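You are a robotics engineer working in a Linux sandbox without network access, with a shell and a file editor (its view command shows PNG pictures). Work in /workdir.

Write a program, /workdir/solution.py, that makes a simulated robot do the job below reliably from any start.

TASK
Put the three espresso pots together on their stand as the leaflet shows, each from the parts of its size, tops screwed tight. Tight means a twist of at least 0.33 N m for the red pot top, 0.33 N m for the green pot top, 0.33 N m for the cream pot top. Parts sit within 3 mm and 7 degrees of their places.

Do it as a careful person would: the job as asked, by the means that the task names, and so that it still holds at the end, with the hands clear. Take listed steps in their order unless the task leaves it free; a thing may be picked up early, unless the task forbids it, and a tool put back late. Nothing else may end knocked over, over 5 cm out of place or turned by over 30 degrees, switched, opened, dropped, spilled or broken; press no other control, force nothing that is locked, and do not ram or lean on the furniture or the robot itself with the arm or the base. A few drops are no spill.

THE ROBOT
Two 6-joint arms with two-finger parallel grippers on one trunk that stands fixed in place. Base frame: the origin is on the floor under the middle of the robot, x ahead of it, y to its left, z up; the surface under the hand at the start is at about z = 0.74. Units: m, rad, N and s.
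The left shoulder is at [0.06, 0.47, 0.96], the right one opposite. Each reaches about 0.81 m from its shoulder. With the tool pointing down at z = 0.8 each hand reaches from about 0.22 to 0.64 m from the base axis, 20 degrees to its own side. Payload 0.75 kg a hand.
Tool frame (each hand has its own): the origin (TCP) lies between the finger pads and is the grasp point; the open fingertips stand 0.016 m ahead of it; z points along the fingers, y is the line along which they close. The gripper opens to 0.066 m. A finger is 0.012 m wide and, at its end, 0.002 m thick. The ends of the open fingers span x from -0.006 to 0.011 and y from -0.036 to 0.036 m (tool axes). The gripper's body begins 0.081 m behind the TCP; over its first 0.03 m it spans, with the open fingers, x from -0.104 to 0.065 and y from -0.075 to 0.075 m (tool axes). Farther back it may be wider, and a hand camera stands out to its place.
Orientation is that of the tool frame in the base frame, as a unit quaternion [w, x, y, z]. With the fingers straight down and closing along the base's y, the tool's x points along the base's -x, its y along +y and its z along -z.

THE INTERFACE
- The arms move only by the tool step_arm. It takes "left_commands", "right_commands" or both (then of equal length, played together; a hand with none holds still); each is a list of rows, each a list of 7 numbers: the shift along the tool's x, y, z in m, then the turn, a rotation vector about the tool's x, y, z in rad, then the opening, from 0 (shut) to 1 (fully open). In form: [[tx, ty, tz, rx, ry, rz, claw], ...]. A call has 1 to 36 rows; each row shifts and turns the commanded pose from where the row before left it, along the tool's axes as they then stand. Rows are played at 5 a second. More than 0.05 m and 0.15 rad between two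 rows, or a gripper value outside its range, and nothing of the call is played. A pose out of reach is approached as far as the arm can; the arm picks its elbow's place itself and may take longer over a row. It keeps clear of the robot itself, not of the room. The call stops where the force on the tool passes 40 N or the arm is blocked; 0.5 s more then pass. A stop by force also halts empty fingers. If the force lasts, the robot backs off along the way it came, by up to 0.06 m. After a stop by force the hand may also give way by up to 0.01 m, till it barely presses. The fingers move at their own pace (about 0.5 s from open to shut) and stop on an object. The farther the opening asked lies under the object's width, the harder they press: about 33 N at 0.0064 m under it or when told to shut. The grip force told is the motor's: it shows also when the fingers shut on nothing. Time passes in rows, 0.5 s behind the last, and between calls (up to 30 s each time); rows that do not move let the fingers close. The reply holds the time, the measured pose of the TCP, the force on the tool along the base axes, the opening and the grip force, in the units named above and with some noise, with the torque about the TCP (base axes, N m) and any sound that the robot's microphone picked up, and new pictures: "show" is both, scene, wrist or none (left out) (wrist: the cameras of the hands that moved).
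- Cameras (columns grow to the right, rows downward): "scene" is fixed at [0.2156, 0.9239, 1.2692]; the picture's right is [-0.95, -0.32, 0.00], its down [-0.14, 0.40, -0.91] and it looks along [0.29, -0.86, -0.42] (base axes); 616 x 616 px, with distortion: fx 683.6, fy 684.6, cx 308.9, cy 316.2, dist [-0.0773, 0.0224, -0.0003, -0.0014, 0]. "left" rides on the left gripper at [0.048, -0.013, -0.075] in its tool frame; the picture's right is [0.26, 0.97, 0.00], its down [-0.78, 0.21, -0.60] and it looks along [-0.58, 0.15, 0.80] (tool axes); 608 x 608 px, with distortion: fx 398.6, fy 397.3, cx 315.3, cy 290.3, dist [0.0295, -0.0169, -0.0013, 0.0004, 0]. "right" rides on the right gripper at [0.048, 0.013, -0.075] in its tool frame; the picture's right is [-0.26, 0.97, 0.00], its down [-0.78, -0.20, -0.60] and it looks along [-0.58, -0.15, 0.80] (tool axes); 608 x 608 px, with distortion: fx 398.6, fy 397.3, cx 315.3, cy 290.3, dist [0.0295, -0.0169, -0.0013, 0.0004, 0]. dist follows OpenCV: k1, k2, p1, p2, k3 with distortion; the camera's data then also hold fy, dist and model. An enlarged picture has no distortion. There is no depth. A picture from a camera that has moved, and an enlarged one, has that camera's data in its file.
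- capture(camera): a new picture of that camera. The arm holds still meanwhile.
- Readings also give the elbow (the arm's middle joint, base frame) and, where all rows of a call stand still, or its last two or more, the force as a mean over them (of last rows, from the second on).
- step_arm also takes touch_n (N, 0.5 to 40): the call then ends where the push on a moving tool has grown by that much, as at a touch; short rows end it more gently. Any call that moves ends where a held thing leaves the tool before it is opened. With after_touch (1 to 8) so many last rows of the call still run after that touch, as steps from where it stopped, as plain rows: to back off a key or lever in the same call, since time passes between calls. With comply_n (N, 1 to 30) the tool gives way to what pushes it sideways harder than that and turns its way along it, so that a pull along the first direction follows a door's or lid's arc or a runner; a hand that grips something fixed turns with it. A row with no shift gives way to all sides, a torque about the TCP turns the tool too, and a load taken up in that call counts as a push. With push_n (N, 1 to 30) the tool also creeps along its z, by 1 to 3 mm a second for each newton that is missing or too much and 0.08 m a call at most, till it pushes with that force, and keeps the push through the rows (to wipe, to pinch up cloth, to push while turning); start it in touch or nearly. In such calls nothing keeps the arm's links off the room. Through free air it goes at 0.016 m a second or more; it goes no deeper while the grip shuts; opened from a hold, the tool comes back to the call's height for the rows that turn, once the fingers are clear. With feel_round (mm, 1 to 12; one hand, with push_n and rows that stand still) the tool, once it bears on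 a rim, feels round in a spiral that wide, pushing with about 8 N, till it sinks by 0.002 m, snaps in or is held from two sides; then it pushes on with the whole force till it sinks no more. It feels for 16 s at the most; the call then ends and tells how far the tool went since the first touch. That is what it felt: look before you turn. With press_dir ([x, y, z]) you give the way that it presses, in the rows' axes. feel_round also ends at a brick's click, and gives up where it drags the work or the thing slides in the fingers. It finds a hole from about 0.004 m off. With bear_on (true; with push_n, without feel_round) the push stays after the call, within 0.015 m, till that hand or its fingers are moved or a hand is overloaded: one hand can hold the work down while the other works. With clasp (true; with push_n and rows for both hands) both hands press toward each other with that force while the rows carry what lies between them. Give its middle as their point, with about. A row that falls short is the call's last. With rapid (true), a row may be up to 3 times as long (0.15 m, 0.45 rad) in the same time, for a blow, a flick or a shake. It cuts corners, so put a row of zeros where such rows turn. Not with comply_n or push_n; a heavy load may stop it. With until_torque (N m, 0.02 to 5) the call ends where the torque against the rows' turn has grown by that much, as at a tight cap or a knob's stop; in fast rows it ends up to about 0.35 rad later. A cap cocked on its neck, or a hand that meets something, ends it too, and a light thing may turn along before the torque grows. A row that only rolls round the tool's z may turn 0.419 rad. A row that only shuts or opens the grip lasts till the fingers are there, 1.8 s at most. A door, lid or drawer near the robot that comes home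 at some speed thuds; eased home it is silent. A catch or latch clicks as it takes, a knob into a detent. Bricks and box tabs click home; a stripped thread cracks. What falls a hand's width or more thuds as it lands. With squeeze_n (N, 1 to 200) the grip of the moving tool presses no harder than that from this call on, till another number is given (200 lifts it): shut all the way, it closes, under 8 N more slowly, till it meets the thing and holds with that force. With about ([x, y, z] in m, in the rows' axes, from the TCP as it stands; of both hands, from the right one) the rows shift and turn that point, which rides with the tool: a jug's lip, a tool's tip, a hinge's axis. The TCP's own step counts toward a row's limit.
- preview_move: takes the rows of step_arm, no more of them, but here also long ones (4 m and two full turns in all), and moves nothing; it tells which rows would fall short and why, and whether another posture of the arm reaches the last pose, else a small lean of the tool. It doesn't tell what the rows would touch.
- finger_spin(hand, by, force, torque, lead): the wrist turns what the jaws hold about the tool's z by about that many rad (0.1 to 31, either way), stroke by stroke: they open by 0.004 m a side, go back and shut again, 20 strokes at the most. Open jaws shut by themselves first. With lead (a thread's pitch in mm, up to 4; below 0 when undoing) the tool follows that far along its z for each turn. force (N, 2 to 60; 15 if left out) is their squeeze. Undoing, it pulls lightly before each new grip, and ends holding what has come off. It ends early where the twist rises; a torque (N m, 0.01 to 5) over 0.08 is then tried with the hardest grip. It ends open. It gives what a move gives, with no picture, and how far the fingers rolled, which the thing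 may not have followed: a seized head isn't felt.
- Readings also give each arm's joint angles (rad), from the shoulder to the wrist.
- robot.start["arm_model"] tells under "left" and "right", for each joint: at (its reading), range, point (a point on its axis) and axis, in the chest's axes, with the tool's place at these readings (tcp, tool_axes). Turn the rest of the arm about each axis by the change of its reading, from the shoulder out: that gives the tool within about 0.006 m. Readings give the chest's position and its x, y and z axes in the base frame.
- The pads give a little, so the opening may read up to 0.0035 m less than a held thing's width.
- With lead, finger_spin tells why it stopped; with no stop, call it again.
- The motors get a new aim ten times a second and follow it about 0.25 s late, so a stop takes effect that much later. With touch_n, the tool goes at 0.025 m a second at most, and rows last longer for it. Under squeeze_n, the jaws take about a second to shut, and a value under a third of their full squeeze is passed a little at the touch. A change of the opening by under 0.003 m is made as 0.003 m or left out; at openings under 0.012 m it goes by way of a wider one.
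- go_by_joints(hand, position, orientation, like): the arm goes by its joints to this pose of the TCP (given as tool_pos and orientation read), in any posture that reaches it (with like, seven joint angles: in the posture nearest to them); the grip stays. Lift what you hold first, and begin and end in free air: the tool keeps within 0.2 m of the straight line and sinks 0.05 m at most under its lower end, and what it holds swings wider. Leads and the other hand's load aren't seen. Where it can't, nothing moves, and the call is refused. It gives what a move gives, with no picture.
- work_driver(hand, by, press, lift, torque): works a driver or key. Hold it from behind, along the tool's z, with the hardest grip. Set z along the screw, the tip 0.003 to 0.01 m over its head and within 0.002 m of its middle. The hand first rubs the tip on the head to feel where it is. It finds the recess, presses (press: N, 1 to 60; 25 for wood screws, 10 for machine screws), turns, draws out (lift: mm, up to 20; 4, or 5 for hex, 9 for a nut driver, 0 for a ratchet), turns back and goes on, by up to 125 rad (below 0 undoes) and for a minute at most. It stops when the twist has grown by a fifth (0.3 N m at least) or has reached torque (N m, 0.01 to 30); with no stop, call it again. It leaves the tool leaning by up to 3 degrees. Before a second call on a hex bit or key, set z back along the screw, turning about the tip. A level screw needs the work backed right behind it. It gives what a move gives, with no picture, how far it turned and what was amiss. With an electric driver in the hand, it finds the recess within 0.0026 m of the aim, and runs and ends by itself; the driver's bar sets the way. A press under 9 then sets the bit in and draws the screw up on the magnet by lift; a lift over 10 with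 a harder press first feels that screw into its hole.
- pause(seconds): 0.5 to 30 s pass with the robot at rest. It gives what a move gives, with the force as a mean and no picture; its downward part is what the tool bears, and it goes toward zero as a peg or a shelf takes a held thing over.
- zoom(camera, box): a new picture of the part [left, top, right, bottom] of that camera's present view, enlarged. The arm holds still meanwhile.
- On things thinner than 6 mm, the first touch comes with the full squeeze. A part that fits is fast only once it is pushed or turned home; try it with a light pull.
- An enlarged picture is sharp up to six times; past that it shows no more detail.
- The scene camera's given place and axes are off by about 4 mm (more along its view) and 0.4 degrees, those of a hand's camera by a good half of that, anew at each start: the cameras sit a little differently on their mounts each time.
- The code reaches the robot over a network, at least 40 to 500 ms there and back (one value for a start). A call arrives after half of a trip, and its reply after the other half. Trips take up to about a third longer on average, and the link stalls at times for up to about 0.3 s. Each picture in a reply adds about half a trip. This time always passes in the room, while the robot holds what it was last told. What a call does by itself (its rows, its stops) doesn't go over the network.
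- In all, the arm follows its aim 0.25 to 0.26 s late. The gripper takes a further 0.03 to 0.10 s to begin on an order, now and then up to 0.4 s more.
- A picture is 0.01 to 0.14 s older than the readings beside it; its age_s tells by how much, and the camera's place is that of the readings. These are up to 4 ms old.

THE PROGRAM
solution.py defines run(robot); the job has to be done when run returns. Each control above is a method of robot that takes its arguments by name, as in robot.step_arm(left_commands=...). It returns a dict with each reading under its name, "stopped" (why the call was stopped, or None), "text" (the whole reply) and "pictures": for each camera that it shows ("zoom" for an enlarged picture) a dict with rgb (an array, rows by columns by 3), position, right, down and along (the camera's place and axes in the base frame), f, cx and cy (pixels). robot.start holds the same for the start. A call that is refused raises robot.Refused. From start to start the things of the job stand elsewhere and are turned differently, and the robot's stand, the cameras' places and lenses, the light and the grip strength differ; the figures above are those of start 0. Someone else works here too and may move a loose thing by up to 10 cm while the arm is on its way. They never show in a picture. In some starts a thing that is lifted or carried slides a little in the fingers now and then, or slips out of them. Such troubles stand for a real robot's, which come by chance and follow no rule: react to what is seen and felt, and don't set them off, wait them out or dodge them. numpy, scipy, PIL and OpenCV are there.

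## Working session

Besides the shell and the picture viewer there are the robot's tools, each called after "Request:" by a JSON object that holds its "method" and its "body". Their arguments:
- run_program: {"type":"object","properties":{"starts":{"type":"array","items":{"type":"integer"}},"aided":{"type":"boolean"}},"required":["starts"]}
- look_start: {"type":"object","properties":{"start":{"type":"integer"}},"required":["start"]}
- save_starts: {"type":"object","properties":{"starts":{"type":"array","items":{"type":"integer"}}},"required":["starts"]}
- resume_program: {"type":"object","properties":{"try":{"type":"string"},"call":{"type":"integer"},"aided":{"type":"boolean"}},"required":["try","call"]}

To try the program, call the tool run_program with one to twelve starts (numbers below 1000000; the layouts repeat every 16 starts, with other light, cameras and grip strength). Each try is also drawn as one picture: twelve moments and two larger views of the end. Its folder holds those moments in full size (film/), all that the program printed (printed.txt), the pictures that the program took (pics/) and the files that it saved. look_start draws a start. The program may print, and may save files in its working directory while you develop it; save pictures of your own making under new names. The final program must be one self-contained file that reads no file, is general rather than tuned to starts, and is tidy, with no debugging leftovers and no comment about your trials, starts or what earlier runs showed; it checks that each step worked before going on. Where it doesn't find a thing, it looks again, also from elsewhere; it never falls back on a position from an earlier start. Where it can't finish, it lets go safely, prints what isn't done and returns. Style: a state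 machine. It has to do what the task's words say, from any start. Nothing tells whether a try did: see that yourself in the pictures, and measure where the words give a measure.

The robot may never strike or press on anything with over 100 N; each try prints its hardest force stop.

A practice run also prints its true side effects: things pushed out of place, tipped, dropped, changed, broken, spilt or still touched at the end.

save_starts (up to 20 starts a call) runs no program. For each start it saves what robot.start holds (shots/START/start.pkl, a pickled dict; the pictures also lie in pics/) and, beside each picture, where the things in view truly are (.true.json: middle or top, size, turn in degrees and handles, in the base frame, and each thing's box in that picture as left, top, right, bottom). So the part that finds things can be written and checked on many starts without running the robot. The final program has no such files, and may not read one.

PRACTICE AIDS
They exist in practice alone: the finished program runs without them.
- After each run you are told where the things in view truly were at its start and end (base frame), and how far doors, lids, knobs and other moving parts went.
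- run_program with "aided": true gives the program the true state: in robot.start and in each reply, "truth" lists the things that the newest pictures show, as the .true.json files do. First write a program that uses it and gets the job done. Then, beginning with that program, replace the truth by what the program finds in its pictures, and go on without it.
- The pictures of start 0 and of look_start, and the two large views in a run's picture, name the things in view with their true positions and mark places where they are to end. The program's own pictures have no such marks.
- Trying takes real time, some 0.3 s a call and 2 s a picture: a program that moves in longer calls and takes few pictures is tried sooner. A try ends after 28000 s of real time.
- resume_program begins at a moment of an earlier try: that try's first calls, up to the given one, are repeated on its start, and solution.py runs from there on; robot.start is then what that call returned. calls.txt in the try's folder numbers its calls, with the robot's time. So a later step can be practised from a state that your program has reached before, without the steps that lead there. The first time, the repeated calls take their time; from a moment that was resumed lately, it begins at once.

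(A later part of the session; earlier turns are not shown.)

```bash
cd /workdir; cat src/45_search.py src/60_plan.py
```

```text
# ---------------------------------------------------------------- searching the table

class Plan:
    """A view redrawn as seen from straight above, where every level circle is a circle again."""

    SIZE, STEP = 512, 1.25 * MM
    WAVES = 2 * np.pi * (np.fft.fftfreq(SIZE, STEP)[None] + 1j * np.fft.fftfreq(SIZE, STEP)[:, None])
    WAVE_NUMBERS = np.linspace(0, np.abs(WAVES).max(), 2000)
    WAVE_INDEX = np.searchsorted(WAVE_NUMBERS, np.abs(WAVES[:, :SIZE // 2 + 1]) * 0.9999)

    def __init__(self, view, middle=None):
        self.view, self.eye = view, view.eye
        if middle is None:
            middle = view.eye + view.pose[:3, 2] * 0.85 * (TABLE - view.eye[2]) / view.pose[2, 2]
        self.corner = np.array(middle[:2]) - self.STEP * self.SIZE / 2
        x, y = np.meshgrid(*(self.corner[:, None] + self.STEP * np.arange(self.SIZE)))
        pixels = view.project(np.stack([x, y, 0 * x + TABLE], -1))
        picture = view.sample(pixels)
        self.shown = cv2.erode(view.shows(pixels).astype(np.float32), np.ones((5, 5)))
        slope = cv2.Sobel(picture, -1, 1, 0) + 1j * cv2.Sobel(picture, -1, 0, 1)
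        field = (slope ** 2).mean(2) * self.shown
        contrast = np.sqrt(np.abs(field)) + 1e-6
        faint = 4 * np.median(contrast[self.shown > 0]) + 8 if self.shown.any() else 1
        self.edges = field / contrast ** 2 * np.tanh(contrast / faint)
        blur = np.exp(-0.5 * (0.8 * MM * np.abs(self.WAVES)) ** 2 - 2j * np.angle(self.WAVES))
        self.spectrum = fft.rfft2(-fft.ifft2(fft.fft2(self.edges) * blur).real.astype(np.float32))

    def onto(self, area, picture, height):
        """A picture in this plan's pixels, carried over to the area's grid for things at a height."""
        gain = (self.eye[2] - TABLE) / (self.eye[2] - height)
        start = (self.eye[:2] + (area.corner - self.eye[:2]) * gain - self.corner) / self.STEP
        matrix = np.c_[np.eye(2) * gain * area.STEP / self.STEP, start]
        return cv2.warpAffine(picture, matrix, area.size, flags=cv2.INTER_LINEAR | cv2.WARP_INVERSE_MAP)

    def circles(self, area, radius, height):
        """How well a level circle is seen round each point of the area, from 0 to 1."""
        radius = radius * (self.eye[2] - TABLE) / (self.eye[2] - height)
        ring = special.jv(2, self.WAVE_NUMBERS * radius).astype(np.float32)[self.WAVE_INDEX]
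        return self.onto(area, fft.irfft2(self.spectrum * ring), height)

    def clutter(self, area, height):
        """How much there is round each point of the area of edges that run in all directions."""
        total, real, imaginary = (cv2.GaussianBlur(layer.astype(np.float32), (0, 0), 11 * MM / self.STEP)
                                  for layer in (np.abs(self.edges), self.edges.real, self.edges.imag))
        return self.onto(area, total - np.hypot(real, imaginary), height)


class Area:
    """A grid on a part of the table."""

    STEP = 1.5 * MM

    def __init__(self, low, high):
        self.corner = np.array(low[:2], float)
        self.size = tuple(((high[:2] - self.corner) / self.STEP).astype(int).tolist())

    def clear(self, score, parts):
        """Wipes out the score where these parts are."""
        for part in parts:
            place = (apply(part.pose, part.middle)[:2] - self.corner) / self.STEP
            cv2.circle(score, place.astype(int).tolist(), int((part.shape.radius + 8 * MM) / self.STEP), 0, -1)
        return score

    def peaks(self, score, count, apart=15 * MM):
        """The places of the highest peaks, each with its index into the score."""
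        width = 2 * int(apart / self.STEP) + 1
        rows, columns = np.nonzero((score == cv2.dilate(score, np.ones((width, width)))) & (score > 0.02))
        order = np.argsort(-score[rows, columns])[:count]
        return [(self.corner + self.STEP * np.array([c, r]), (r, c)) for r, c in zip(rows[order], columns[order])]


def find_stand(view, middle):
    """The fit of the stand, searched by its three rings round a point of the table; None if it isn't seen."""
    plan, area = Plan(view, middle), Area(middle - 0.3, middle + 0.3)
    rings = [sum(plan.circles(area, outer - inset, TABLE + Stand.RING_TOP - MM) for inset in (0, Stand.RING_WALL))
             for outer in Stand.OUTER]
    rings = [cv2.GaussianBlur(np.maximum(ring, 0) ** 0.5, (0, 0), 1.0) for ring in rings]
    yaws = np.arange(0, 360, 2) * DEG
    best, best_yaw = np.zeros((2,) + rings[0].shape, np.float32)
    for yaw in yaws:
        seats = Stand.SEATS @ turn(Z, yaw)[:2, :2].T / area.STEP
        score = sum(cv2.warpAffine(ring, np.c_[np.eye(2), -seat], area.size) for ring, seat in zip(rings, seats))
        best_yaw[score > best] = yaw
        best = np.maximum(best, score)
    fits = [Fit(Stand(), shift(*place, TABLE) @ turn(Z, best_yaw[index]), [0.01, 0.01, 0.003, 0.005, 0.005, 0.05], [view],
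                np.array([6, 5, 4, 3, 3]) * MM) for place, index in area.peaks(best, 4, 5 * MM)]
    return max((fit for fit in fits if fit.support > 0.3), key=lambda fit: fit.support, default=None)


def best_views(part, pose, views, count):
    """The views that show most of the part, from the nearest."""
    points = apply(pose, part.shape.rings[:60:5, :3])
    shown = [view.shows(view.project(points)).mean() for view in views]
    worth = [share ** 2 * view.scale(pose[:3, 3]) * unit(view.eye - pose[:3, 3])[2] for share, view in zip(shown, views)]
    return [views[k] for k in np.argsort(worth)[::-1][:count] if shown[k] > 0.25]


def spun(part, pose, view, reach, hiders=()):
    """The pose slid, and turned about the part's axis, to where the view shows the part best."""
    spins = np.arange(4) * np.pi / 20 if part.shape.faceted[1] else [0]
    return max((slid(part.shape, pose @ turn(Z, spin), [view], reach, hiders) for spin in spins), key=lambda s: s[1])[0]


def judged(part, pose, views, hiders=(), reach=7 * MM):
    """The part's pose near this one, and by how much the views bear it out more than a find needs."""
    fits, colours = [], [np.zeros((0, 3))]
    for view in best_views(part, pose, views, 3):
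        fits.append(Fit(part.shape, spun(part, pose, view, reach, hiders), [0.006, 0.006, 0.004, 0.08, 0.08, 0.3], [view],
                        np.array([4, 3, 2, 1.5]) * MM, hiders))
        pixels = view.project(apply(fits[-1].pose, part.patch()))
        colours.append(view.sample(pixels)[view.shows(pixels)])
    colours = np.vstack(colours)
    if not len(colours):
        return pose, -1.0
    hits = np.array([fit.support * (fit.count + 10) for fit in fits])
    support = hits.sum() / (sum(fit.count for fit in fits) + 10 * len(fits))
    return fits[hits.argmax()].pose, support * part.likeness(colours, pose) - part.LEAST


def leant(part, pose):
    """The pose tipped each way about the part's rim, as when it stands on the edge of a board."""
    pivots = pose @ shift(z=part.shape.rims[0][1] * MM) @ turn(Z, np.arange(6) * np.pi / 3)
    return pivots @ turn(Y, 12 * DEG) @ inverse(pivots) @ pose


def near(parts, pose, distance=0.12):
    return [part for part in parts if length(part.pose[:2, 3] - pose[:2, 3]) < distance]


class Search:
    """A search for parts in some views of an area."""

    def __init__(self, views, area):
        self.views, self.area, self.plans = views, area, [Plan(view) for view in views]

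    def pooled(self, scores, height):
        shown = sum(plan.onto(self.area, plan.shown, height) for plan in self.plans)
        return np.sqrt(sum(np.maximum(score, 0) ** 2 for score in scores) / (1 + shown))

    def judge(self, part, poses, known):
        return sorted((judged(part, pose, self.views, near(known, pose)) for pose in poses), key=lambda find: -find[1])

    def standing(self, part, known):
        """Finds at the places where the part's rims seem to show."""
        rims = [(radius * MM * (0.97 if part.shape.is_faceted(z * MM) else 1), z * MM) for radius, z, *_ in part.shape.rims[:2]]
        levels = TABLE + np.array(part.LIFTS) * MM
        scores = np.array([self.pooled((sum(plan.circles(self.area, radius, level + z) for radius, z in rims)
                                        for plan in self.plans), level + rims[0][1]) for level in levels])
        finds = self.judge(part, [shift(*place, levels[scores[:, row, column].argmax()]) for place, (row, column)
                                  in self.area.peaks(self.area.clear(scores.max(0), known), 16)], known)
        doubtful = [pose for pose, merit in finds[:2] if part.shape.faceted[1] and -0.15 < merit and finds[0][1] < 0.25]
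        return finds + [find for pose in doubtful for find in self.judge(part, leant(part, pose), known)]

    def toppled(self, part, known):
        """Finds of the part, not upright, at the places where something is unaccounted for."""
        level, found = TABLE + 20 * MM, []
        score = self.area.clear(self.pooled((plan.clutter(self.area, level) for plan in self.plans), level), known)
        for place, _ in self.area.peaks(score, 16, 20 * MM):
            for resting in part.restings():
                poses = shift(*place, TABLE + 2 * MM) @ turn(Z, np.arange(24) * np.pi / 12) @ resting
                for view in best_views(part, poses[0], self.views, 2):
                    found += sorted((slid(part.shape, pose, [view], 20 * MM) for pose in poses), key=lambda s: -s[1])[:2]
        return self.judge(part, [pose for pose, _ in sorted(found, key=lambda s: -s[1])[:16]], known)

    def find(self, wanted, known):
        """Gives a pose to each wanted part that is seen, the surest first. Returns the others."""
        wanted, known = list(wanted), list(known)
        for method in (self.standing, self.toppled):
            finds = [(merit, part, pose) for part in wanted for pose, merit in method(part, known)]
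            for merit, part, pose in sorted(finds, key=lambda find: -find[0]):
                if merit > 0 and part in wanted and not any(part.clashes(pose, other) for other in known):
                    part.pose, part.merit = pose, merit
                    wanted.remove(part)
                    known.append(part)
        return wanted


def find_leaflet(views, stand):
    """The leaflet's pose behind the stand; None if it isn't seen."""
    poses = shift(0.71, stand[1, 3], TABLE) @ turn(Z, np.arange(-20, 21, 4) * DEG)
    start = max((slid(Leaflet(), pose, views, 0.13) for pose in poses), key=lambda s: s[1])[0]
    fit = Fit(Leaflet(), start, [0.02, 0.02, 0.002, 0.005, 0.005, 0.1], views, np.array([10, 7, 5, 3, 2]) * MM)
    return fit.pose, fit.support


def is_bare(view, pose, hiders=()):
    """The share of a round patch of the table that the view shows, and the share of that which has the table's colour."""
    points = apply(pose, np.vstack([ring_edge(radius * MM, 0, count=radius)[:, :3] for radius in (6, 14, 22, 30, 38, 46)]))
    pixels = view.project(points)
    shown = view.shows(pixels) & ~hidden(points, view.eye, hiders)
    colours = view.sample(pixels)[shown] + 1
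    hue, (low, high) = np.log(colours[:, ::2] / colours[:, 1:2]), np.transpose(MINT)
    return shown.mean(), ((hue > low) & (hue < high)).all(1).sum() / max(shown.sum(), 1)


def bare_spots(views):
    """Places on the bare table, the easiest to reach first."""
    places = sorted(itertools.product(np.arange(0.31, 0.66, 0.02), np.arange(-0.5, 0.51, 0.02)),
                    key=lambda place: abs(place[1]) + 0.5 * abs(place[0] - 0.4))
    found = []
    for pose in (shift(x, y, TABLE) for x, y in places):
        steepest = sorted(views, key=lambda view: length(view.eye[:2] - pose[:2, 3]))[:6]
        verdicts = [bare for shown, bare in (is_bare(view, pose) for view in steepest) if shown > 0.9]
        found += [pose] if verdicts and min(verdicts) > 0.97 else []
    return found


# ---------------------------------------------------------------- planning

Transfer = namedtuple("Transfer", "cost hand grasp place final")
Strokes = namedtuple("Strokes", "cost hand heading lean half")


def box_points(*spans):
    """Points on the faces of a box given in mm."""
    axes = [np.linspace(low, high, int((high - low) / 28) + 2) for low, high in spans]
    return np.array([point for point in itertools.product(*axes) if any(map(tuple.__contains__, spans, point))]) * MM


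class Room:
    """Where everything is, and how well a hand can work there."""

    WALL, DETOUR = 0.88, 1.8
    BODY = np.vstack([box_points((-24, 30), (-76, 76), (-104, -72)), box_points((45, 65), (-26, 26), (-92, -67)),
                      box_points((-110, -45), (-30, 30), (-142, -92)), box_points((-38, 36), (-38, 38), (-220, -125))])

    def __init__(self):
        self.stand, self.leaflet, self.bare = None, None, []
        self.parts = {(kind, size): kind(size) for kind in STEPS + (Cup,) for size in range(3)}

    def known(self, *without):
        return [part for part in self.parts.values() if part.pose is not None and part not in without]

    def pot(self, size):
        """The parts of a pot that are in their places, from the bottom up."""
        return [self.parts[kind, size] for kind in STEPS if self.parts[kind, size].placed]

    def place_of(self, part):
        """Where a part belongs: upright, on the axis of what takes it."""
        if part.RESTS_ON is None:
            return self.stand @ shift(*Stand.SEATS[part.size], Stand.DECK)
        under = self.parts[part.RESTS_ON, part.size]
        origin = apply(under.pose, [0, 0, under.shape.height]) + [0, 0, part.level]
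        return shift(*origin) @ turn(Z, yaw_of(under.pose))

    def clearance(self, points, without=()):
        """The least distance from each set of points to the leaflet, the wall and the parts."""
        card = apply(inverse(self.leaflet @ Leaflet.FACE), points)
        least = np.max([-card[..., X], np.abs(card[..., Y]) - Leaflet.HALF_WIDTH, card[..., Z] - Leaflet.HEIGHT], 0)
        least = np.minimum(least, self.WALL - points[..., X]).min(-1)
        for part in self.known(*without):
            close = (length(points - part.pose[:3, 3]) < 0.14).any(-1)
            if close.any():
                least[close] = np.minimum(least[close], part.distance(points[close]).min(-1))
        return least

    def hand_clearance(self, poses, opening, touched=(), floor=BOARD):
        """The clearance of a hand at each pose. The fingers may be near the touched parts and the floor."""
        fingers, body = apply(poses, Fingers(opening).points()), apply(poses, self.BODY)
        least = np.min([self.clearance(fingers, touched) + 3 * MM, self.clearance(body), body[..., Z].min(-1) - BOARD], 0)
        return np.where(fingers[..., Z].min(-1) < floor, -1, least)

    def effort(self, hand, poses, opening, touched=(), floor=BOARD):
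        """How awkward each pose is for a hand: stretched, near a joint's end, or near things. Infinite if impossible."""
        q = hand.joints(np.stack([poses, shift(z=30 * MM) @ poses]))
        margin, cost = hand.margin(q).min(0), np.full(len(poses), np.inf)
        able = margin > 0.04
        if able.any():
            gap = self.hand_clearance(poses[able], opening, touched, floor)
            cost[able] = (3 * np.maximum(1.3 - q[0, able, 2], 0) ** 2 + 2 * np.maximum(0.25 - margin[able], 0)
                          + np.where(gap > 4 * MM, np.maximum(1 - gap / (16 * MM), 0), np.inf))
        return cost

    def taking(self, hand, part, pose, grasps):
        """The effort of each grasp (in the part's frame) of a part at a pose."""
        touched = [part] + [other for other in self.pot(part.size) if length(other.pose[:2, 3] - pose[:2, 3]) < 20 * MM]
        return self.effort(hand, pose @ grasps, part.width + 14 * MM, touched, min(part.lowest(pose) - 2 * MM, BOARD + 8 * MM))

    def putting(self, hand, part, place, grasp, spins):
        """The least effort of bringing a part, held by a grasp, to a place, and the place turned accordingly."""
        places = place @ turn(Z, spins)
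        cost = self.taking(hand, part, place, turn(Z, spins) @ grasp)
        return cost.min(), places[cost.argmin()]

    def transfer(self, hand, part, pose, place, final, spins):
        """The easiest way for a hand to take a part from a pose to a place."""
        best, weight = Transfer(np.inf, hand, None, None, final), 1.5 if final else 1
        for pitch in sorted(part.PITCHES, key=abs):
            awkward = part.AWKWARD * pitch ** 2 + 0.2 * max(-pitch, 0)
            for grasps in part.grasps(pitch) if awkward < best.cost else ():
                cost = awkward + self.taking(hand, part, pose, grasps)
                if cost.min() < best.cost:
                    further, turned = self.putting(hand, part, place, grasps[cost.argmin()], spins)
                    if cost.min() + weight * further < best.cost:
                        best = Transfer(cost.min() + weight * further, hand, grasps[cost.argmin()], turned, final)
        return best

    def spots(self, part):
        """Free places, on the stand's deck or the bare table, at which a part can be set down on its way."""
        found = [self.stand @ shift(x, y, Stand.DECK) for x, y in Stand.SPOTS if tilt_of(part.pose) < 45 * DEG
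                 and (length(Stand.SEATS - (x, y)) - Stand.OUTER).min() > part.shape.radius + 2 * MM]
        found = [pose for pose in found if not near(self.known(part), pose, 60 * MM)]
        for pose in self.bare:
            if len(found) < 8 and all(length(pose[:2, 3] - other[:2, 3]) > 0.07 for other in found):
                found += [] if near(self.known(part), pose, 0.11) else [pose]
        return found

    def route(self, hands, part):
        """The next transfer of a part: to its place or, where that is much easier, to a spot for a new grip."""
        place = self.place_of(part)
        best = min((self.transfer(hand, part, part.pose, place, True, part.SPINS) for hand in hands), key=lambda way: way.cost)
        stops = [(spot, part.SPINS) for spot in self.spots(part)]
        if tilt_of(part.pose) > 45 * DEG:
            stops += [(spot @ turn(Z, spin) @ part.restings()[0], [0]) for spot, _ in stops[:4] for spin in SPINS[::2]]
        for stop, spins in stops if best.cost > self.DETOUR + 0.5 else ():
            way = min((self.transfer(hand, part, part.pose, stop, False, spins) for hand in hands), key=lambda way: way.cost)
            for hand in hands if way.cost + self.DETOUR < best.cost else ():
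                cost = way.cost + self.DETOUR + self.transfer(hand, part, way.place, place, True, part.SPINS).cost
                best = way._replace(cost=cost) if cost < best.cost else best
        return best

    def strokes(self, hands, top):
        """The easiest way to turn a top with the fingers spread inside its rim."""
        ways = []
        for hand, lean, aside in itertools.product(hands, np.arange(0, 0.9, 0.05), (0, -0.2, 0.2)):
            way = Strokes(0, hand, hand.heading_to(top.pose[:3, 3]) + aside, lean, np.clip(0.2 / (lean + 0.01), 0.42, 0.9))
            cost = self.effort(hand, top.spread(way, np.linspace(-1, 1, 5)), top.span, self.pot(top.size))
            ways.append(way._replace(cost=cost.max() + 0.6 * lean ** 2 + abs(aside)))
        return min(ways, key=lambda way: way.cost)
```

```bash
cd /workdir; cat dev.py build.sh both.sh; echo ------; cat exp.py; echo -----; cat t_plan.py; echo ----; cat t_find.py; echo ---; cat sv.py; echo; cat truth.py; echo ---; cat mock.py
```

```text
import json as _json, pickle as _pickle, time as _time
np.set_printoptions(precision=4, suppress=True, linewidth=200)
class Rec:
    """dev wrapper: logs calls and saves pictures under the call number"""
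    def __init__(s, robot, n=0):
        s.robot=robot; s.n=n; s.start=robot.start; s.Refused=robot.Refused; s.log=open('log.jsonl','w'); s.truth={}
        s.note(robot.start)
    def note(s,r):
        for t in r.get('truth',[]) or []: s.truth[t['name']]=dict(t,n=s.n)
    def __getattr__(s,name):
        def call(**kw):
            s.n+=1
            r=getattr(s.robot,name)(**kw); s.note(r)
            d={k:v for k,v in r.items() if k not in('pictures','text','chest axes','chest position')}
            d.update(n=s.n,call=name,kw={k:(len(v) if 'commands' in k else v) for k,v in kw.items()})
            if name not in('step_arm','capture','zoom','pause','go_by_joints') or r.get('stopped') or len(kw)>1: d['text']=r.get('text')
            s.log.write(_json.dumps(d,default=str)+'\n'); s.log.flush()
            return r
        return call
def dump(name,obj): _pickle.dump(obj,open(name+'.pkl','wb'))
def savepic(robot,pic,name,**extra):
    d=dict(pic,**extra); d['rgb']=cv2.imencode('.png',pic['rgb'][...,::-1],[cv2.IMWRITE_PNG_COMPRESSION,1])[1].tobytes()
    dump('p%04d_%s'%(robot.n,name),d)
import sys as _sys, copy as _copy
_send=Arm.send
def _logged(self,aims,**o):
    q0=self.q.copy()
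    try: return _send(self,aims,**o)
    finally:
        with open('lag.jsonl','a') as f: f.write(_json.dumps([self.robot.n,self.side,len(aims),q0.tolist(),self.q.tolist(),self.aim.tolist(),0,self.rising.tolist(),self.opening])+'\n')
Arm.send=_logged
_view_of=Hand.view_of
def _saved(self,p):
    v=_view_of(self,p); v.n=self.robot.n
    savepic(self.robot,p,self.side,side=self.side,q=self.q,opening=self.opening,pose=v.pose,tool=self.pose()); return v
Hand.view_of=_saved
class _P(_pickle.Pickler):
    def persistent_id(s,o):
        if isinstance(o,Rec): return 'robot'
        if isinstance(o,type) and globals().get(o.__name__) is o and o.__module__==__name__: return 'cls:'+o.__name__
        if callable(o) and getattr(o,'__module__',None)==__name__ and globals().get(getattr(o,'__name__','')) is o: return 'cls:'+o.__name__
def checkpoint(robot,state,name=''):
    _P(open('ck%04d%s.pkl'%(robot.n,name),'wb')).dump((robot.n,robot.truth,state))
def restore(robot,path):
    class U(_pickle.Unpickler):
        def persistent_load(s,i): return robot if i=='robot' else globals()[i[4:]]
    robot.n,robot.truth,state=U(open('/workdir/runs/'+path,'rb')).load(); return state
def mm(v): return np.round(np.asarray(v)*1e3,1).tolist()
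def scenezoom(robot,at,r,name='scene'):
    p=robot.scene; v=View(p,camera_pose(p)); half=int(np.clip(r*v.scale(np.array(at)),51,300)); c,w=np.clip(v.project(np.array(at)),half,v.size-half).astype(int).tolist()
    Z_=robot.zoom(camera='scene',box=[c-half,w-half,c+half,w+half])['pictures']['zoom']
    cv2.imwrite('z%04d_%s.png'%(robot.n,name),Z_['rgb'][...,::-1])

_inch=Arm.inch
def _inch2(self,step,point,scale):
    a=apply(self.pose(),point); q=self.aim.copy(); _inch(self,step,point,scale)
    with open('inch.txt','a') as f: print(self.robot.n,'want',mm(step[:3]),'got',mm(apply(self.pose(),point)-a),'dq',mm(self.aim-q),self.reply[self.side+'_force'],file=f)
Arm.inch=_inch2
#!/bin/bash
# build.sh [extra files]: solution.py = src/* + extras
cd /workdir; cat src/*.py "$@" > solution.py; cat src/*.py > lib.py; python3 -m py_compile solution.py
#!/bin/bash
export OMP_NUM_THREADS=1 OPENBLAS_NUM_THREADS=1
python3 $1 0 1 2 3 4 5 6 7 > /tmp/a.txt 2>&1 &
python3 $1 8 9 10 11 12 13 14 15 > /tmp/b.txt 2>&1; wait; cat /tmp/a.txt /tmp/b.txt
------
def run(robot):
    robot=Rec(robot); p=robot.start['pictures']['scene']; cam=camera_pose(p); robot.scene=p
    h=Hand(robot,'left'); h.synchronise()
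    c=np.array([.42,.3,1.0]); d=unit(c-cam[:3,3]); az=np.arctan2(d[1],d[0]); el=np.arcsin(-d[2])
    base=shift(*c)@turn(Z,az)@turn(Y,el)@turn(Z,-az)@tool_down(az)
    for k,P in enumerate([base@turn(Z,-np.pi/2),base,base@turn(Z,-np.pi/2)@turn(X,1.4),base@turn(Z,-2.4)@turn(Z,np.pi)@turn(X,0)]):
        q=h.joints(P); print(q)
        if h.margin(q)<0: continue
        h.follow(np.linspace(h.q,q,20),rest=2)
        v=View(p,cam); m=apply(h.pose(),[0,0,-.09]); half=int(.15*v.scale(m)); u,w=np.clip(v.project(m),half,616-half).astype(int).tolist()
        z=robot.zoom(camera='scene',box=[u-half,w-half,u+half,w+half])['pictures']['zoom']; savepic(robot,z,'g',tool=h.pose())
-----
from sv import *
runs=sorted(glob.glob('runs/038*')+glob.glob('runs/039*'),key=lambda r:int(r.split('start')[1]))
H=[Hand(R0,s) for s in('left','right')]
for i in map(int,sys.argv[1:]):
    F=pickle.load(open(runs[i]+'/found.pkl','rb')); R=Room(); R.stand,R.leaflet=F['stand'],F['leaf']; t0=time.time(); R.bare=F['bare']
    for (K,k),p in R.parts.items():
        p.pose=F[K.__name__,k]
        if p.pose is not None and tilt_of(p.pose)<5*DEG: p.pose=shift(*p.pose[:3,3])@turn(Z,yaw_of(p.pose))
    out=[]
    for K in STEPS:
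        for k in range(3):
            p=R.parts[K,k]; s=K.__name__[:2]+str(k)
            for leg in range(3):
                if p.pose is None: break
                w=R.route(H,p)
                if w.cost==np.inf: s+='!!'; break
                G=w.place@w.grasp; q=w.hand.joints(G); q0=w.hand.joints(p.pose@w.grasp)
                s+=' %s%.1f'%(w.hand.side[0].upper(),w.cost)+('(p%.1f q%.1f %.1f)'%(np.arccos(-G[2,2]),q0[2],q[2]) if w.cost>1.6 else ''); p.pose=w.place
                if w.final: break
            p.pose=R.place_of(p); p.placed=True
            if K is Top:
                w=R.strokes(H,p); s+=' screw %s%.1f l%.2f q%.2f'%(w.hand.side[0].upper(),w.cost,w.lean,w.hand.joints(p.spread(w,np.array([-1,1])))[:,2].min())
            if '(' in s or '!' in s or K is Top and w.cost>.6: out.append(s)
    print(i,'%.0fs'%(time.time()-t0),'; '.join(out),flush=True)
----
from sv import *
runs=sorted(glob.glob('runs/038*')+glob.glob('runs/039*')+(glob.glob('runs/037*') if 0 else []),key=lambda r:int(r.split('start')[1]))
for i in map(int,sys.argv[1:]):
    run=runs[i]; V,C,stand,tr=loadrun(run); t0=time.time()
    leaf,sup=find_leaflet(C+V,stand); tl=time.time()-t0
    for v in V: v.cover([apply(leaf,Leaflet.CORNERS)])
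    parts=[K(k) for K in STEPS+(Cup,) for k in range(3)]
    miss=Search(V,Area(np.array([.255,-.72]),np.array([.86,.66]))).find(parts,[])
    t1=time.time(); bare=bare_spots(V); out=['bare %d %.1fs %s'%(len(bare),time.time()-t1,bare[0][:2,3])]
    for p in parts:
        key=(type(p).__name__.lower(),p.size)
        if p.pose is None: out.append('MISS '+p.name); continue
        s='%s%d %.2f'%(key[0][:3],p.size,p.merit)
        if key in tr:
            c=apply(p.pose,[0,0,p.shape.height/2]); e=c-tr[key]['c']; dt=tilt_of(p.pose)/DEG-tr[key]['tilt']
            if length(e[:2])>.008 or abs(dt)>6: out.append(s+' ERR %s t%d/%d'%(np.round(e*1e3).astype(int).tolist(),tilt_of(p.pose)/DEG,tr[key]['tilt'])); continue
        if p.merit<.12: out.append(s)
    print(i,'%.0fs %.0fs leaf %.2f'%(time.time()-t0,tl,sup),leaf[:2,3],'; '.join(out),flush=True)
    pickle.dump({(type(p).__name__,p.size):p.pose for p in parts}|dict(leaf=leaf,stand=stand,bare=bare),open(run+'/found.pkl','wb'))
---
from dv import *
import time
SZ={'small':0,'medium':1,'large':2,'red':0,'green':1,'cream':2}
def loadrun(run):
    """views re-posed with the final calibration, truth in the calibrated frame"""
    cal=pickle.load(open(run+'/cal.pkl','rb')); H={}
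    for s in('left','right'):
        h=H[s]=Hand(R0,s); h.offsets,h.flex,h.base,h.mount,h.sightings=cal[s]
    V=[]
    for f in sorted(glob.glob(run+'/p[0-9]*.pkl')):
        p=loadpic(f); h=H[p['side']]; h.q=p['q']; h.opening=p['opening']; v=h.view_of(p); v.name=os.path.basename(f)[1:5]; V.append(v)
    L=[v for v in V if v.hand.side=='left']; R=[v for v in V if v.hand.side=='right']
    T=pickle.load(open(run+'/truth.pkl','rb')); st=T['pot stand']
    G=cal['stand']@inverse(shift(*st['centre'][:2],TABLE)@turn(Z,st['yaw']*DEG))
    tr={(n.split()[-1],SZ[n.split()[0]]):dict(t,c=apply(G,t['centre'])) for n,t in T.items() if n!='pot stand'}
    return L[-8:]+R[-8:],L[:-8]+R[:-8],cal['stand'],tr

import json,numpy as np
def truth(i):
    names={}
    for c in ['scene','left','right']:
        for t in json.load(open(f'/workdir/shots/{i}/pics/000_{c}.true.json'))['things']: names[t['name']]=t
    return names
---
"""python3 mock.py RUN CALL : dry-runs solution.py against ideal arms and blank pictures"""
import sys,os,json,runpy,pickle,numpy as np
sys.path.insert(0,'/workdir'); import lib
from lib import *
class Mock:
    class Refused(Exception): pass
    def __init__(s,start,reply=None):
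        s.start=start; s.arms={k:Arm(s,k) for k in('left','right')}; s.t=0
        for k,a in s.arms.items():
            if reply: a.read(reply)
            a.cmd=a.frames(a.q)[5]
    def reply(s):
        r=dict(stopped=None,text='',pictures={},time_s=s.t)
        for k,a in s.arms.items():
            q=np.zeros(7);q[REAL_JOINTS]=a.q*a.signs
            r.update({k+'_joint angles':q.tolist(),k+'_tool_pos':a.frames(a.q)[5][:3,3].tolist(),k+'_opening':a.opening,k+'_force':[0,0,0],k+'_wrist_torque':[0,0,0],k+'_grasp_force':0})
        return r
    def step_arm(s,**kw):
        for k,a in s.arms.items():
            rows=kw.get(k+'_commands',[]); assert len(rows)<=36
            for r in rows:
                r=np.array(r);assert length(r[:3])<=.05 and (length(r[3:6])<=.15 or abs(r[5])<.42) and 0<=r[6]<=1,r
                a.cmd=a.cmd@nudged(np.eye(4),r[:6]);a.opening=max(r[6]*.066,.005);s.t+=.2
                q=a.solve(a.cmd)
                if not np.isnan(q).any(): a.q=q
        return s.reply()
    def pic(s,c): return dict(s.start['pictures'][c],rgb=np.full((608,608,3),128,np.uint8))
    def capture(s,camera): return dict(pictures={camera:s.pic(camera)})
    def zoom(s,camera,box): return dict(pictures={'zoom':s.pic(camera)})
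    def __getattr__(s,n): return lambda **kw:s.reply()
if __name__=='__main__':
    L=[json.loads(l) for l in open('/workdir/runs/%s/log.jsonl'%sys.argv[1])]
    r=[l for l in L if l['n']<=int(sys.argv[2]) and 'left_opening' in l][-1]
    os.makedirs('/tmp/mock',exist_ok=True);os.chdir('/tmp/mock')
    runpy.run_path('/workdir/solution.py')['run'](Mock(pickle.load(open('/workdir/shots/0/start.pkl','rb')),r))
```

```bash
cd /workdir; cat expl.py; echo -------; cat e_top.py; echo ------; cat dv.py; echo -----; cat zs.py; echo; ls runs | tail -30; cat runs/039_start8/solution.py 2>/dev/null | tail -70
```

```text
SHAPES=dict(boiler=boiler_shape,basket=basket_shape,gasket=gasket_shape,disc=disc_shape,top=top_shape,lid=lid_shape)
SZ={'small':0,'medium':1,'large':2,'red':0,'green':1,'cream':2}
class Part:
    def __init__(s,kind,size,pose): s.kind,s.size,s.pose,s.shape=kind,size,pose,SHAPES[kind](size)
class X_:
    shut=0;wall=0;held_view=None
    def __init__(s,robot):
        s.robot=robot; T=dict(robot.truth); s.scene=robot.start['pictures']['scene']
        s.hands=hands=[Hand(robot,x) for x in('left','right')]
        st=T['pot stand']; stand=shift(*st['centre'][:2],TABLE)@turn(Z,st['yaw']*DEG)
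        for h in hands:
            h.synchronise(); s.park(h); h.find_mount(robot.capture(camera=h.side)['pictures'][h.side])
        cal=Calibration(hands,stand)
        for h in hands:
            az=h.heading_to(stand[:3,3])
            for k,(dist,lean,roll,side) in enumerate([(.33,0,0,0),(.25,.1,-1.,0),(.22,.4,-2.2,0),(.22,.35,0,.3),(.22,.35,0,-.3),(.25,.1,1.,0),(.22,.4,2.2,0)]):
                for extra in np.arange(0,.9,.05):
                    P=h.facing(cal.stand[:3,3],dist,tool_down(az,lean+extra)@turn(X,side)@turn(Z,roll))
                    if h.margin(h.joints(P))>.08:break
                else: continue
                P[2,3]=max(P[2,3],.87)
                if h.margin(h.joints(P))<0: continue
                s.go(h,P); v=h.look()
                f=Fit(Stand(),slid(Stand(),cal.stand,[v],.03)[0],[.02]*3+[.06]*3,[v],np.array([10,7,5,3,2,1.5])*MM)
                if f.support>.45: cal.add(v,f);cal.solve()
                else: print('bad stand view',f.support)
            s.park(h)
        s.stand=cal.stand; G=cal.stand@inverse(stand); s.parts={}
        for n,t in T.items():
            if n!='pot stand':
                s.parts[n.split()[-1],SZ[n.split()[0]]]=Part(n.split()[-1],SZ[n.split()[0]],G@shift(*t['centre'][:2],t['foot_top_z'][0])@turn(Z,t['yaw']*DEG+.314))
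    def go(s,h,P,rest=1): h.follow(np.linspace(h.q,h.joints(P),20),rest=rest)
    def park(s,h): s.go(h,shift(.3,-h.mirror*.47,1.03)@tool_down(0),0)
    def seat(s,k): return s.stand@shift(*Stand.SEATS[k],Stand.DECK)
    def grasp(s,pose,height,heading,lean): return shift(*apply(pose,[0,0,height]))@tool_down(heading,lean)@shift(y=s.wall)@shift(*-Fingers.TIP)
    def measure(s,h,part,reach=.012,spread=(.005,.005,.002,.003,.003,.3),hiders=(),pose=None):
        pose=part.pose if pose is None else pose
        v=h.look(apply(pose,[0,0,part.shape.height*.7]),part.shape.radius+.02)
        P=max((slid(part.shape,pose@turn(Z,a),[v],reach,hiders) for a in((0,.157,.314,.471) if part.kind in('boiler','top','lid') else(0,))),key=lambda f:f[1])[0]
        return Fit(part.shape,P,spread,[v],np.array([1.5,1,.6,.5])*MM,hiders)
    def held(s,h,part,v,spread=(.002,.0005,.002,.01,.05,.05)):
        T=h.pose();P=T@part.grip
        f=Fit(part.shape,P,spread,[v],np.array([3,2,1,.6,.5])*MM,axes=T[:3,:3])
        print('  held',v.n,'sup %.2f'%f.support,mm(between(part.grip,inverse(T)@f.pose)),'tilt %.1f'%(tilt_of(f.pose)/DEG),'open',mm(h.opening))
        part.grip=inverse(T)@f.pose
    def pick(s,h,part,height,width,lean,squeeze,heading=None):
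        heading=h.heading_to(part.pose[:3,3]) if heading is None else heading
        h.claw=min(1,(width+.014)/FULL_OPENING)
        G=s.grasp(part.pose,height,heading,lean); over=part.shape.height-height
        s.go(h,shift(z=.92-G[2,3])@G,0); h.glide(shift(z=over+.03)@G,rest=1)
        f=s.measure(h,part); print(part.kind,part.size,'call',s.robot.n,'sup %.2f'%f.support,mm(between(part.pose,f.pose))); part.pose=f.pose
        G=s.grasp(part.pose,height,heading,lean)
        h.glide(shift(z=over+.005)@G,speed=.4); h.settle(shift(z=over+.005)@G,Fingers.TIP,across=.001,along=.002)
        h.glide(G,speed=.15); h.settle(G,Fingers.TIP,across=.001,along=.0008)
        e=between(G,h.pose())
        try: h.grip(s.shut,rest=0,squeeze_n=squeeze)
        except Trouble as e: print(e)
        part.grip=inverse(h.pose())@part.pose; c=apply(part.grip,[0,0,height]); part.grip=shift(y=-c[1]-s.wall)@part.grip
        print('  at',mm(e),'after',mm(between(G,h.pose())[:3]),'open',mm(h.opening),h.reply[h.side+'_grasp_force'])
        h.glide(shift(z=.02)@G,speed=.3); h.glide(shift(z=.93-G[2,3])@G)
    def tool_for(s,h,part,target,heading):
        P=shift(*target[:3,3])@inverse(part.grip); d=wrapped(heading-np.arctan2(-P[0,1],P[1,1]))
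        return shift(*target[:3,3])@turn(Z,d)@inverse(part.grip)
    def plan(s,h,a,b):
        def best(p,lean):
            az=h.heading_to(p)
            for d in(0,.3,-.3,.6,-.6,.9,-.9,1.2,-1.2):
                if all(h.margin(h.joints(shift(*p)@shift(z=dz)@tool_down(az+d,lean)))>.15 for dz in(0,.04,.93-p[2])): return az+d
        for lean in np.arange(0,1.2,.05):
            x,y=best(a,lean),best(b,lean)
            if x is not None and y is not None: print('lean %.2f'%lean); return lean,x,y
    def transfer(s,h,b,height,width,squeeze,target,below,entry,end,hover=.02):
        seat=s.seat(b.size)@shift(z=target) if below is None else shift(*apply(below.pose,[0,0,target]))
        lean,a0,az=s.plan(h,apply(b.pose,[0,0,height]),apply(seat,[0,0,height]))
        s.pick(h,b,height+.003*np.sin(lean),width,lean,squeeze,a0)
        G=s.tool_for(h,b,seat,az)
        s.go(h,shift(z=.93-G[2,3])@G,0); h.glide(shift(z=entry+hover)@G,speed=.5,rest=1)
        v=h.look() if below is None else h.look(apply(seat,[0,0,entry+hover/2]),.06)
        s.held(h,b,v,(.002,.0005,.002,.01,.15,.05) if not s.wall else (.003,.001,.003,.1,.1,.1)); b.pose=h.pose()@b.grip
        if below is None:
            f=Fit(Stand(),s.stand,[.003,.003,.001,.002,.002,.01],[v],np.array([3,2,1,.8])*MM,[p for p in s.parts.values() if p.kind=='boiler'])
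            new=f.pose@shift(*Stand.SEATS[b.size],Stand.DECK)
        else:
            f=Fit(below.shape,slid(below.shape,below.pose,[v],.004,[b])[0],[.003,.003,.0005,.002,.002,.05],[v],np.array([1.5,1,.6,.5])*MM,[b]); new=shift(*apply(f.pose,[0,0,target]))
        print('  target',f.count,'%.2f'%f.support,mm(between(seat,new)[:3])); seat=new
        G=s.tool_for(h,b,seat,az); pt=b.grip[:3,3]
        h.glide(shift(z=entry)@G,speed=.3); ok=h.settle(shift(z=entry)@G,pt,across=.0005,along=.0015)
        print('  above',ok,mm((h.pose()@b.grip)[:3,3]-seat[:3,3]))
        h.sink(shift(z=end)@G,pt); print('  down',s.robot.n,mm((h.pose()@b.grip)[:3,3]-seat[:3,3]),h.reply[h.side+'_force'])
        scenezoom(s.robot,apply(seat,[0,0,height]),.05,b.kind+'_held')
        h.grip(max(h.opening+.008,.013),rest=0); h.glide(shift(z=.03)@G,speed=.3,rest=1)
        scenezoom(s.robot,apply(seat,[0,0,height]),.05,b.kind+'_left')
        f=s.measure(h,b,pose=seat@turn(Z,yaw_of(inverse(seat)@G@b.grip)),spread=(.003,.003,.002,.05,.05,.3));b.pose=f.pose; print('  placed %.2f'%f.support,mm(b.pose[:3,3]-seat[:3,3]),'tilt %.1f'%(tilt_of(f.pose)/DEG))
        h.glide(shift(z=.93-G[2,3])@G)
    def spin_to(s,h,centre,angle,n=6):
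        P=h.pose(); return [shift(*centre)@turn(Z,angle*k/n)@shift(*-np.array(centre))@P for k in range(1,n+1)]
    def pinch(s,h,boiler,heading,lean):
        h.claw=1; G=s.grasp(boiler.pose,boiler.shape.height-.002+.0048*np.sin(lean),heading,lean)
        h.glide(shift(z=.025)@G); h.settle(shift(z=.02)@G,Fingers.TIP,across=.001,along=.004); h.glide(G,speed=.2); h.settle(G,Fingers.TIP,across=.001,along=.001)
        h.grip(0,rest=0,squeeze_n=6); print('  pinch',mm(h.opening)); h.grip(.066,rest=0); h.glide(shift(z=.035)@G,speed=.4,rest=1)
    def watch(s,h,at,r=.075,name=''):
        h.look(np.array(at),r)
    def say(s,h,tag=''):
        r=h.reply;print(tag,s.robot.n,'tcp',mm(h.pose()[:3,3]),'q6 %.2f'%h.q[5],'F',r[h.side+'_force'],'T',r[h.side+'_wrist_torque'],'op',mm(h.opening),r[h.side+'_grasp_force'],r['stopped'] or '', [l for l in r['text'].split('\n') if not l.startswith(('left','right','chest','time'))])
-------
STIFF=np.array([170,275,280,75,75,14.])
def hub(lean,z0=0): return np.array([.002+.012*lean,0,z0])
def spread_pose(rim,heading,lean,z0=0): return shift(*rim)@tool_down(heading,lean)@shift(*-hub(lean,z0))
def strain(h,q,pt,F): return (h.jacobian(q,pt).T@np.array([0,0,-F,0,0,0]))/STIFF
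def wrench(h,pt):
    e=h.aim-h.q-h.lag(h.q,h.rising)-h.trim
    J=h.jacobian(h.q,pt); return np.linalg.solve(J.T,e*STIFF)
def loaded(h,path,pt,F,speed=.6,rest=1):
    pts=h.paced(path,speed); aims=[]
    for step,q in zip(np.diff(np.vstack([path[0],pts]),axis=0),pts):
        h.rising=np.where(np.abs(step)>3e-4,step>0,h.rising)
        aims.append(q+h.lag(q,h.rising)+h.trim+strain(h,q,pt,F))
    h.send(aims+aims[-1:]*rest)
def rep(h,t,G,pt):
    r=h.reply; S=h.side
    print(t,h.robot.n,'off',mm(-h.miss(G,pt)[:3]),np.round(-h.miss(G,pt)[3:]*1e3).astype(int).tolist(),'w',np.round(wrench(h,pt),2).tolist(),'F',r[S+'_force'],'Tz',r[S+'_wrist_torque'][2],'op',mm(h.opening))

def side_watch(s,o,p,dist=.27):
    for lean in np.arange(1.1,0,-.05):
        for d in(0,.3,-.3):
            W=o.facing(p,dist,tool_down(o.heading_to(p)+d,lean))
            if min(o.margin(o.joints(W)),o.margin(o.joints(shift(z=.08)@W)))>.03 and W[2,3]>.86:
                print('watch',lean,d,mm(W[:3,3])); s.go(o,shift(z=.08)@W); o.glide(W); return
def wall_grip(size,facet,pitch,flip,depth=.014):
    H=.062+.008*size; slope=np.arctan(6.8/(45+8*size)); r=(.0308+.004*size-.00105)*np.cos(np.pi/10)-depth*np.tan(slope)
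    return turn(Z,np.pi/10+facet*np.pi/5)@shift(r,0,H-depth)@turn(Y,slope)@turn(Z,flip*np.pi/2)@shift(x=.008*np.sin(pitch))@tool_down(0,pitch)@shift(*-Fingers.TIP)
def sight(s,h,part,orient,dist=.14,**kw):
    c=apply(part.pose,[0,0,part.shape.height*.7]); V=h.facing(c,dist,orient); return V
------
from lib import *
import pickle,json,glob,os,sys
from PIL import Image
np.set_printoptions(precision=3,suppress=True,linewidth=200)
def oldpic(path):
    d=json.load(open(path.replace('.png','.json'))); d['rgb']=np.array(Image.open(path).convert('RGB')); return d
def loadpic(f):
    d=pickle.load(open(f,'rb')); d['rgb']=cv2.imdecode(np.frombuffer(d['rgb'],np.uint8),1)[...,::-1].copy(); return d
def drawo(o,pose=None,im=None,k=1,col=(255,0,0)):
    v=o.view
    if im is None: im=cv2.resize(v.rgb,None,fx=k,fy=k,interpolation=cv2.INTER_CUBIC)
    px=o.pixels if pose is None else v.project(apply(pose,o.local))
    m=o.misses(pose) if pose is not None else o.offsets
    for u,s,e in zip((px+.5)*k-.5,o.strengths,m):
        cv2.circle(im,(int(u[0]*16),int(u[1]*16)),12,(0,0,255) if (s>2 and abs(e)<1.2) else col,-1,cv2.LINE_AA,4)
    return im
def sheet(ims,cols,size=None,out='v/a.png',labels=None):
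    if size: ims=[cv2.resize(i,(size,int(size*i.shape[0]/i.shape[1])),interpolation=cv2.INTER_AREA if size<i.shape[1] else cv2.INTER_CUBIC) for i in ims]
    h=max(i.shape[0] for i in ims);w=max(i.shape[1] for i in ims);R=(len(ims)+cols-1)//cols
    M=np.zeros((h*R,w*cols,3),np.uint8)
    for k,i in enumerate(ims):
        M[k//cols*h:k//cols*h+i.shape[0],k%cols*w:k%cols*w+i.shape[1]]=i
        if labels is not None:
            cv2.putText(M,str(labels[k]),(k%cols*w+3,k//cols*h+13),0,.45,(0,0,0),3);cv2.putText(M,str(labels[k]),(k%cols*w+3,k//cols*h+13),0,.45,(255,255,0))
    Image.fromarray(M).save(out)
class R0: start=pickle.load(open('/workdir/shots/0/start.pkl','rb'))
-----
from dv import *
run=sys.argv[1] if len(sys.argv)>1 else sorted(glob.glob('runs/*'))[-1]
a,b=(int(sys.argv[2]),int(sys.argv[3])) if len(sys.argv)>3 else (0,9999)
fs=sorted([f for f in glob.glob(run+'/z[0-9]*.png')+glob.glob(run+'/p[0-9]*.pkl') if a<=int(os.path.basename(f)[1:5])<=b],key=lambda f:os.path.basename(f)[1:5])
if len(sys.argv)>4: fs=[f for f in fs if os.path.basename(f)[0] in sys.argv[4]]
n=len(fs);c=6 if n>16 else 5 if n>12 else 4
sheet([np.array(Image.open(f).convert('RGB')) if f.endswith('png') else loadpic(f)['rgb'] for f in fs],c,1600//c,labels=[f.split('/')[-1][:-4] for f in fs])

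032_start0
033_start0
034_start0
035_start0
036_start0
037_start16
037_start17
037_start18
037_start19
037_start20
037_start21
037_start22
037_start23
038_start0
038_start1
038_start2
038_start3
038_start4
038_start5
038_start6
038_start7
039_start10
039_start11
039_start12
039_start13
039_start14
039_start15
039_start8
039_start9
040_start0
        return call
def dump(name,obj): _pickle.dump(obj,open(name+'.pkl','wb'))
def savepic(robot,pic,name,**extra):
    d=dict(pic,**extra); d['rgb']=cv2.imencode('.png',pic['rgb'][...,::-1],[cv2.IMWRITE_PNG_COMPRESSION,1])[1].tobytes()
    dump('p%04d_%s'%(robot.n,name),d)
import sys as _sys, copy as _copy
_send=Arm.send
def _logged(self,aims,**o):
    q0=self.q.copy()
    try: return _send(self,aims,**o)
    finally:
        with open('lag.jsonl','a') as f: f.write(_json.dumps([self.robot.n,self.side,len(aims),q0.tolist(),self.q.tolist(),self.aim.tolist(),0,self.rising.tolist(),self.opening])+'\n')
Arm.send=_logged
_view_of=Hand.view_of
def _saved(self,p):
    v=_view_of(self,p); v.n=self.robot.n
    savepic(self.robot,p,self.side,side=self.side,q=self.q,opening=self.opening,pose=v.pose,tool=self.pose()); return v
Hand.view_of=_saved
class _P(_pickle.Pickler):
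    def persistent_id(s,o):
        if isinstance(o,Rec): return 'robot'
        if isinstance(o,type) and globals().get(o.__name__) is o and o.__module__==__name__: return 'cls:'+o.__name__
        if callable(o) and getattr(o,'__module__',None)==__name__ and globals().get(getattr(o,'__name__','')) is o: return 'cls:'+o.__name__
def checkpoint(robot,state,name=''):
    _P(open('ck%04d%s.pkl'%(robot.n,name),'wb')).dump((robot.n,robot.truth,state))
def restore(robot,path):
    class U(_pickle.Unpickler):
        def persistent_load(s,i): return robot if i=='robot' else globals()[i[4:]]
    robot.n,robot.truth,state=U(open('/workdir/runs/'+path,'rb')).load(); return state
def mm(v): return np.round(np.asarray(v)*1e3,1).tolist()
def scenezoom(robot,at,r,name='scene'):
    p=robot.scene; v=View(p,camera_pose(p)); half=int(np.clip(r*v.scale(np.array(at)),51,300)); c,w=np.clip(v.project(np.array(at)),half,v.size-half).astype(int).tolist()
    Z_=robot.zoom(camera='scene',box=[c-half,w-half,c+half,w+half])['pictures']['zoom']
    cv2.imwrite('z%04d_%s.png'%(robot.n,name),Z_['rgb'][...,::-1])

_inch=Arm.inch
def _inch2(self,step,point,scale):
    a=apply(self.pose(),point); q=self.aim.copy(); _inch(self,step,point,scale)
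    with open('inch.txt','a') as f: print(self.robot.n,'want',mm(step[:3]),'got',mm(apply(self.pose(),point)-a),'dq',mm(self.aim-q),self.reply[self.side+'_force'],file=f)
Arm.inch=_inch2
def run(robot):
    robot=Rec(robot); dump('truth',dict(robot.truth))
    p=robot.start['pictures']['scene']; f=find_stand(View(p,camera_pose(p)),np.array([.5,0,TABLE]))
    stand=shift(*f.pose[:2,3],TABLE)@turn(Z,yaw_of(f.pose))
    hands=[Hand(robot,s) for s in('left','right')]
    def go(h,P,rest=1): h.follow(np.linspace(h.q,h.joints(P),20),rest=rest)
    def park(h): go(h,shift(.3,-h.mirror*.47,1.03)@tool_down(0),0)
    for h in hands:
        h.synchronise(); park(h); h.find_mount(robot.capture(camera=h.side)['pictures'][h.side])
    cal=Calibration(hands,stand)
    for h in hands:
        az=h.heading_to(stand[:3,3])
        for k,(dist,lean,roll,side) in enumerate([(.33,0,0,0),(.25,.1,-1.,0),(.22,.4,-2.2,0),(.22,.35,0,.3),(.22,.8,0,0),(.22,.35,0,-.3),(.25,.1,1.,0),(.22,.4,2.2,0)]):
            for extra in np.arange(0,.9,.05):
                P=h.facing(cal.stand[:3,3],dist,tool_down(az,lean+extra)@turn(X,side)@turn(Z,roll))
                P[2,3]=max(P[2,3],.87)
                if h.margin(h.joints(P))>.08:break
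            else: continue
            go(h,P); v=h.look()
            f=Fit(Stand(),slid(Stand(),cal.stand,[v],.06 if not h.sightings else .03)[0],[.02]*3+[.06]*3,[v],np.array([10,7,5,3,2,1.5])*MM)
            if f.support>.45: cal.add(v,f);cal.solve()
            else: print('bad %.2f'%f.support)
        for dy,x in((.08,.39),(.3,.39),(.52,.39),(.46,.58),(.16,.58),(.1,.76),(.31,.76),(.52,.76)):
            c=np.array([x,-h.mirror*dy,TABLE]);az=h.heading_to(c)
            for lean in np.arange(-.25,.9,.05):
                P=h.facing(c,.38,tool_down(az*.6,lean))
                if h.margin(h.joints(P))>.08:break
            go(h,P);h.look()
        park(h)
    dump('cal',dict(stand=cal.stand,**{h.side:(h.offsets,h.flex,h.base,h.mount,h.sightings) for h in hands}))
```

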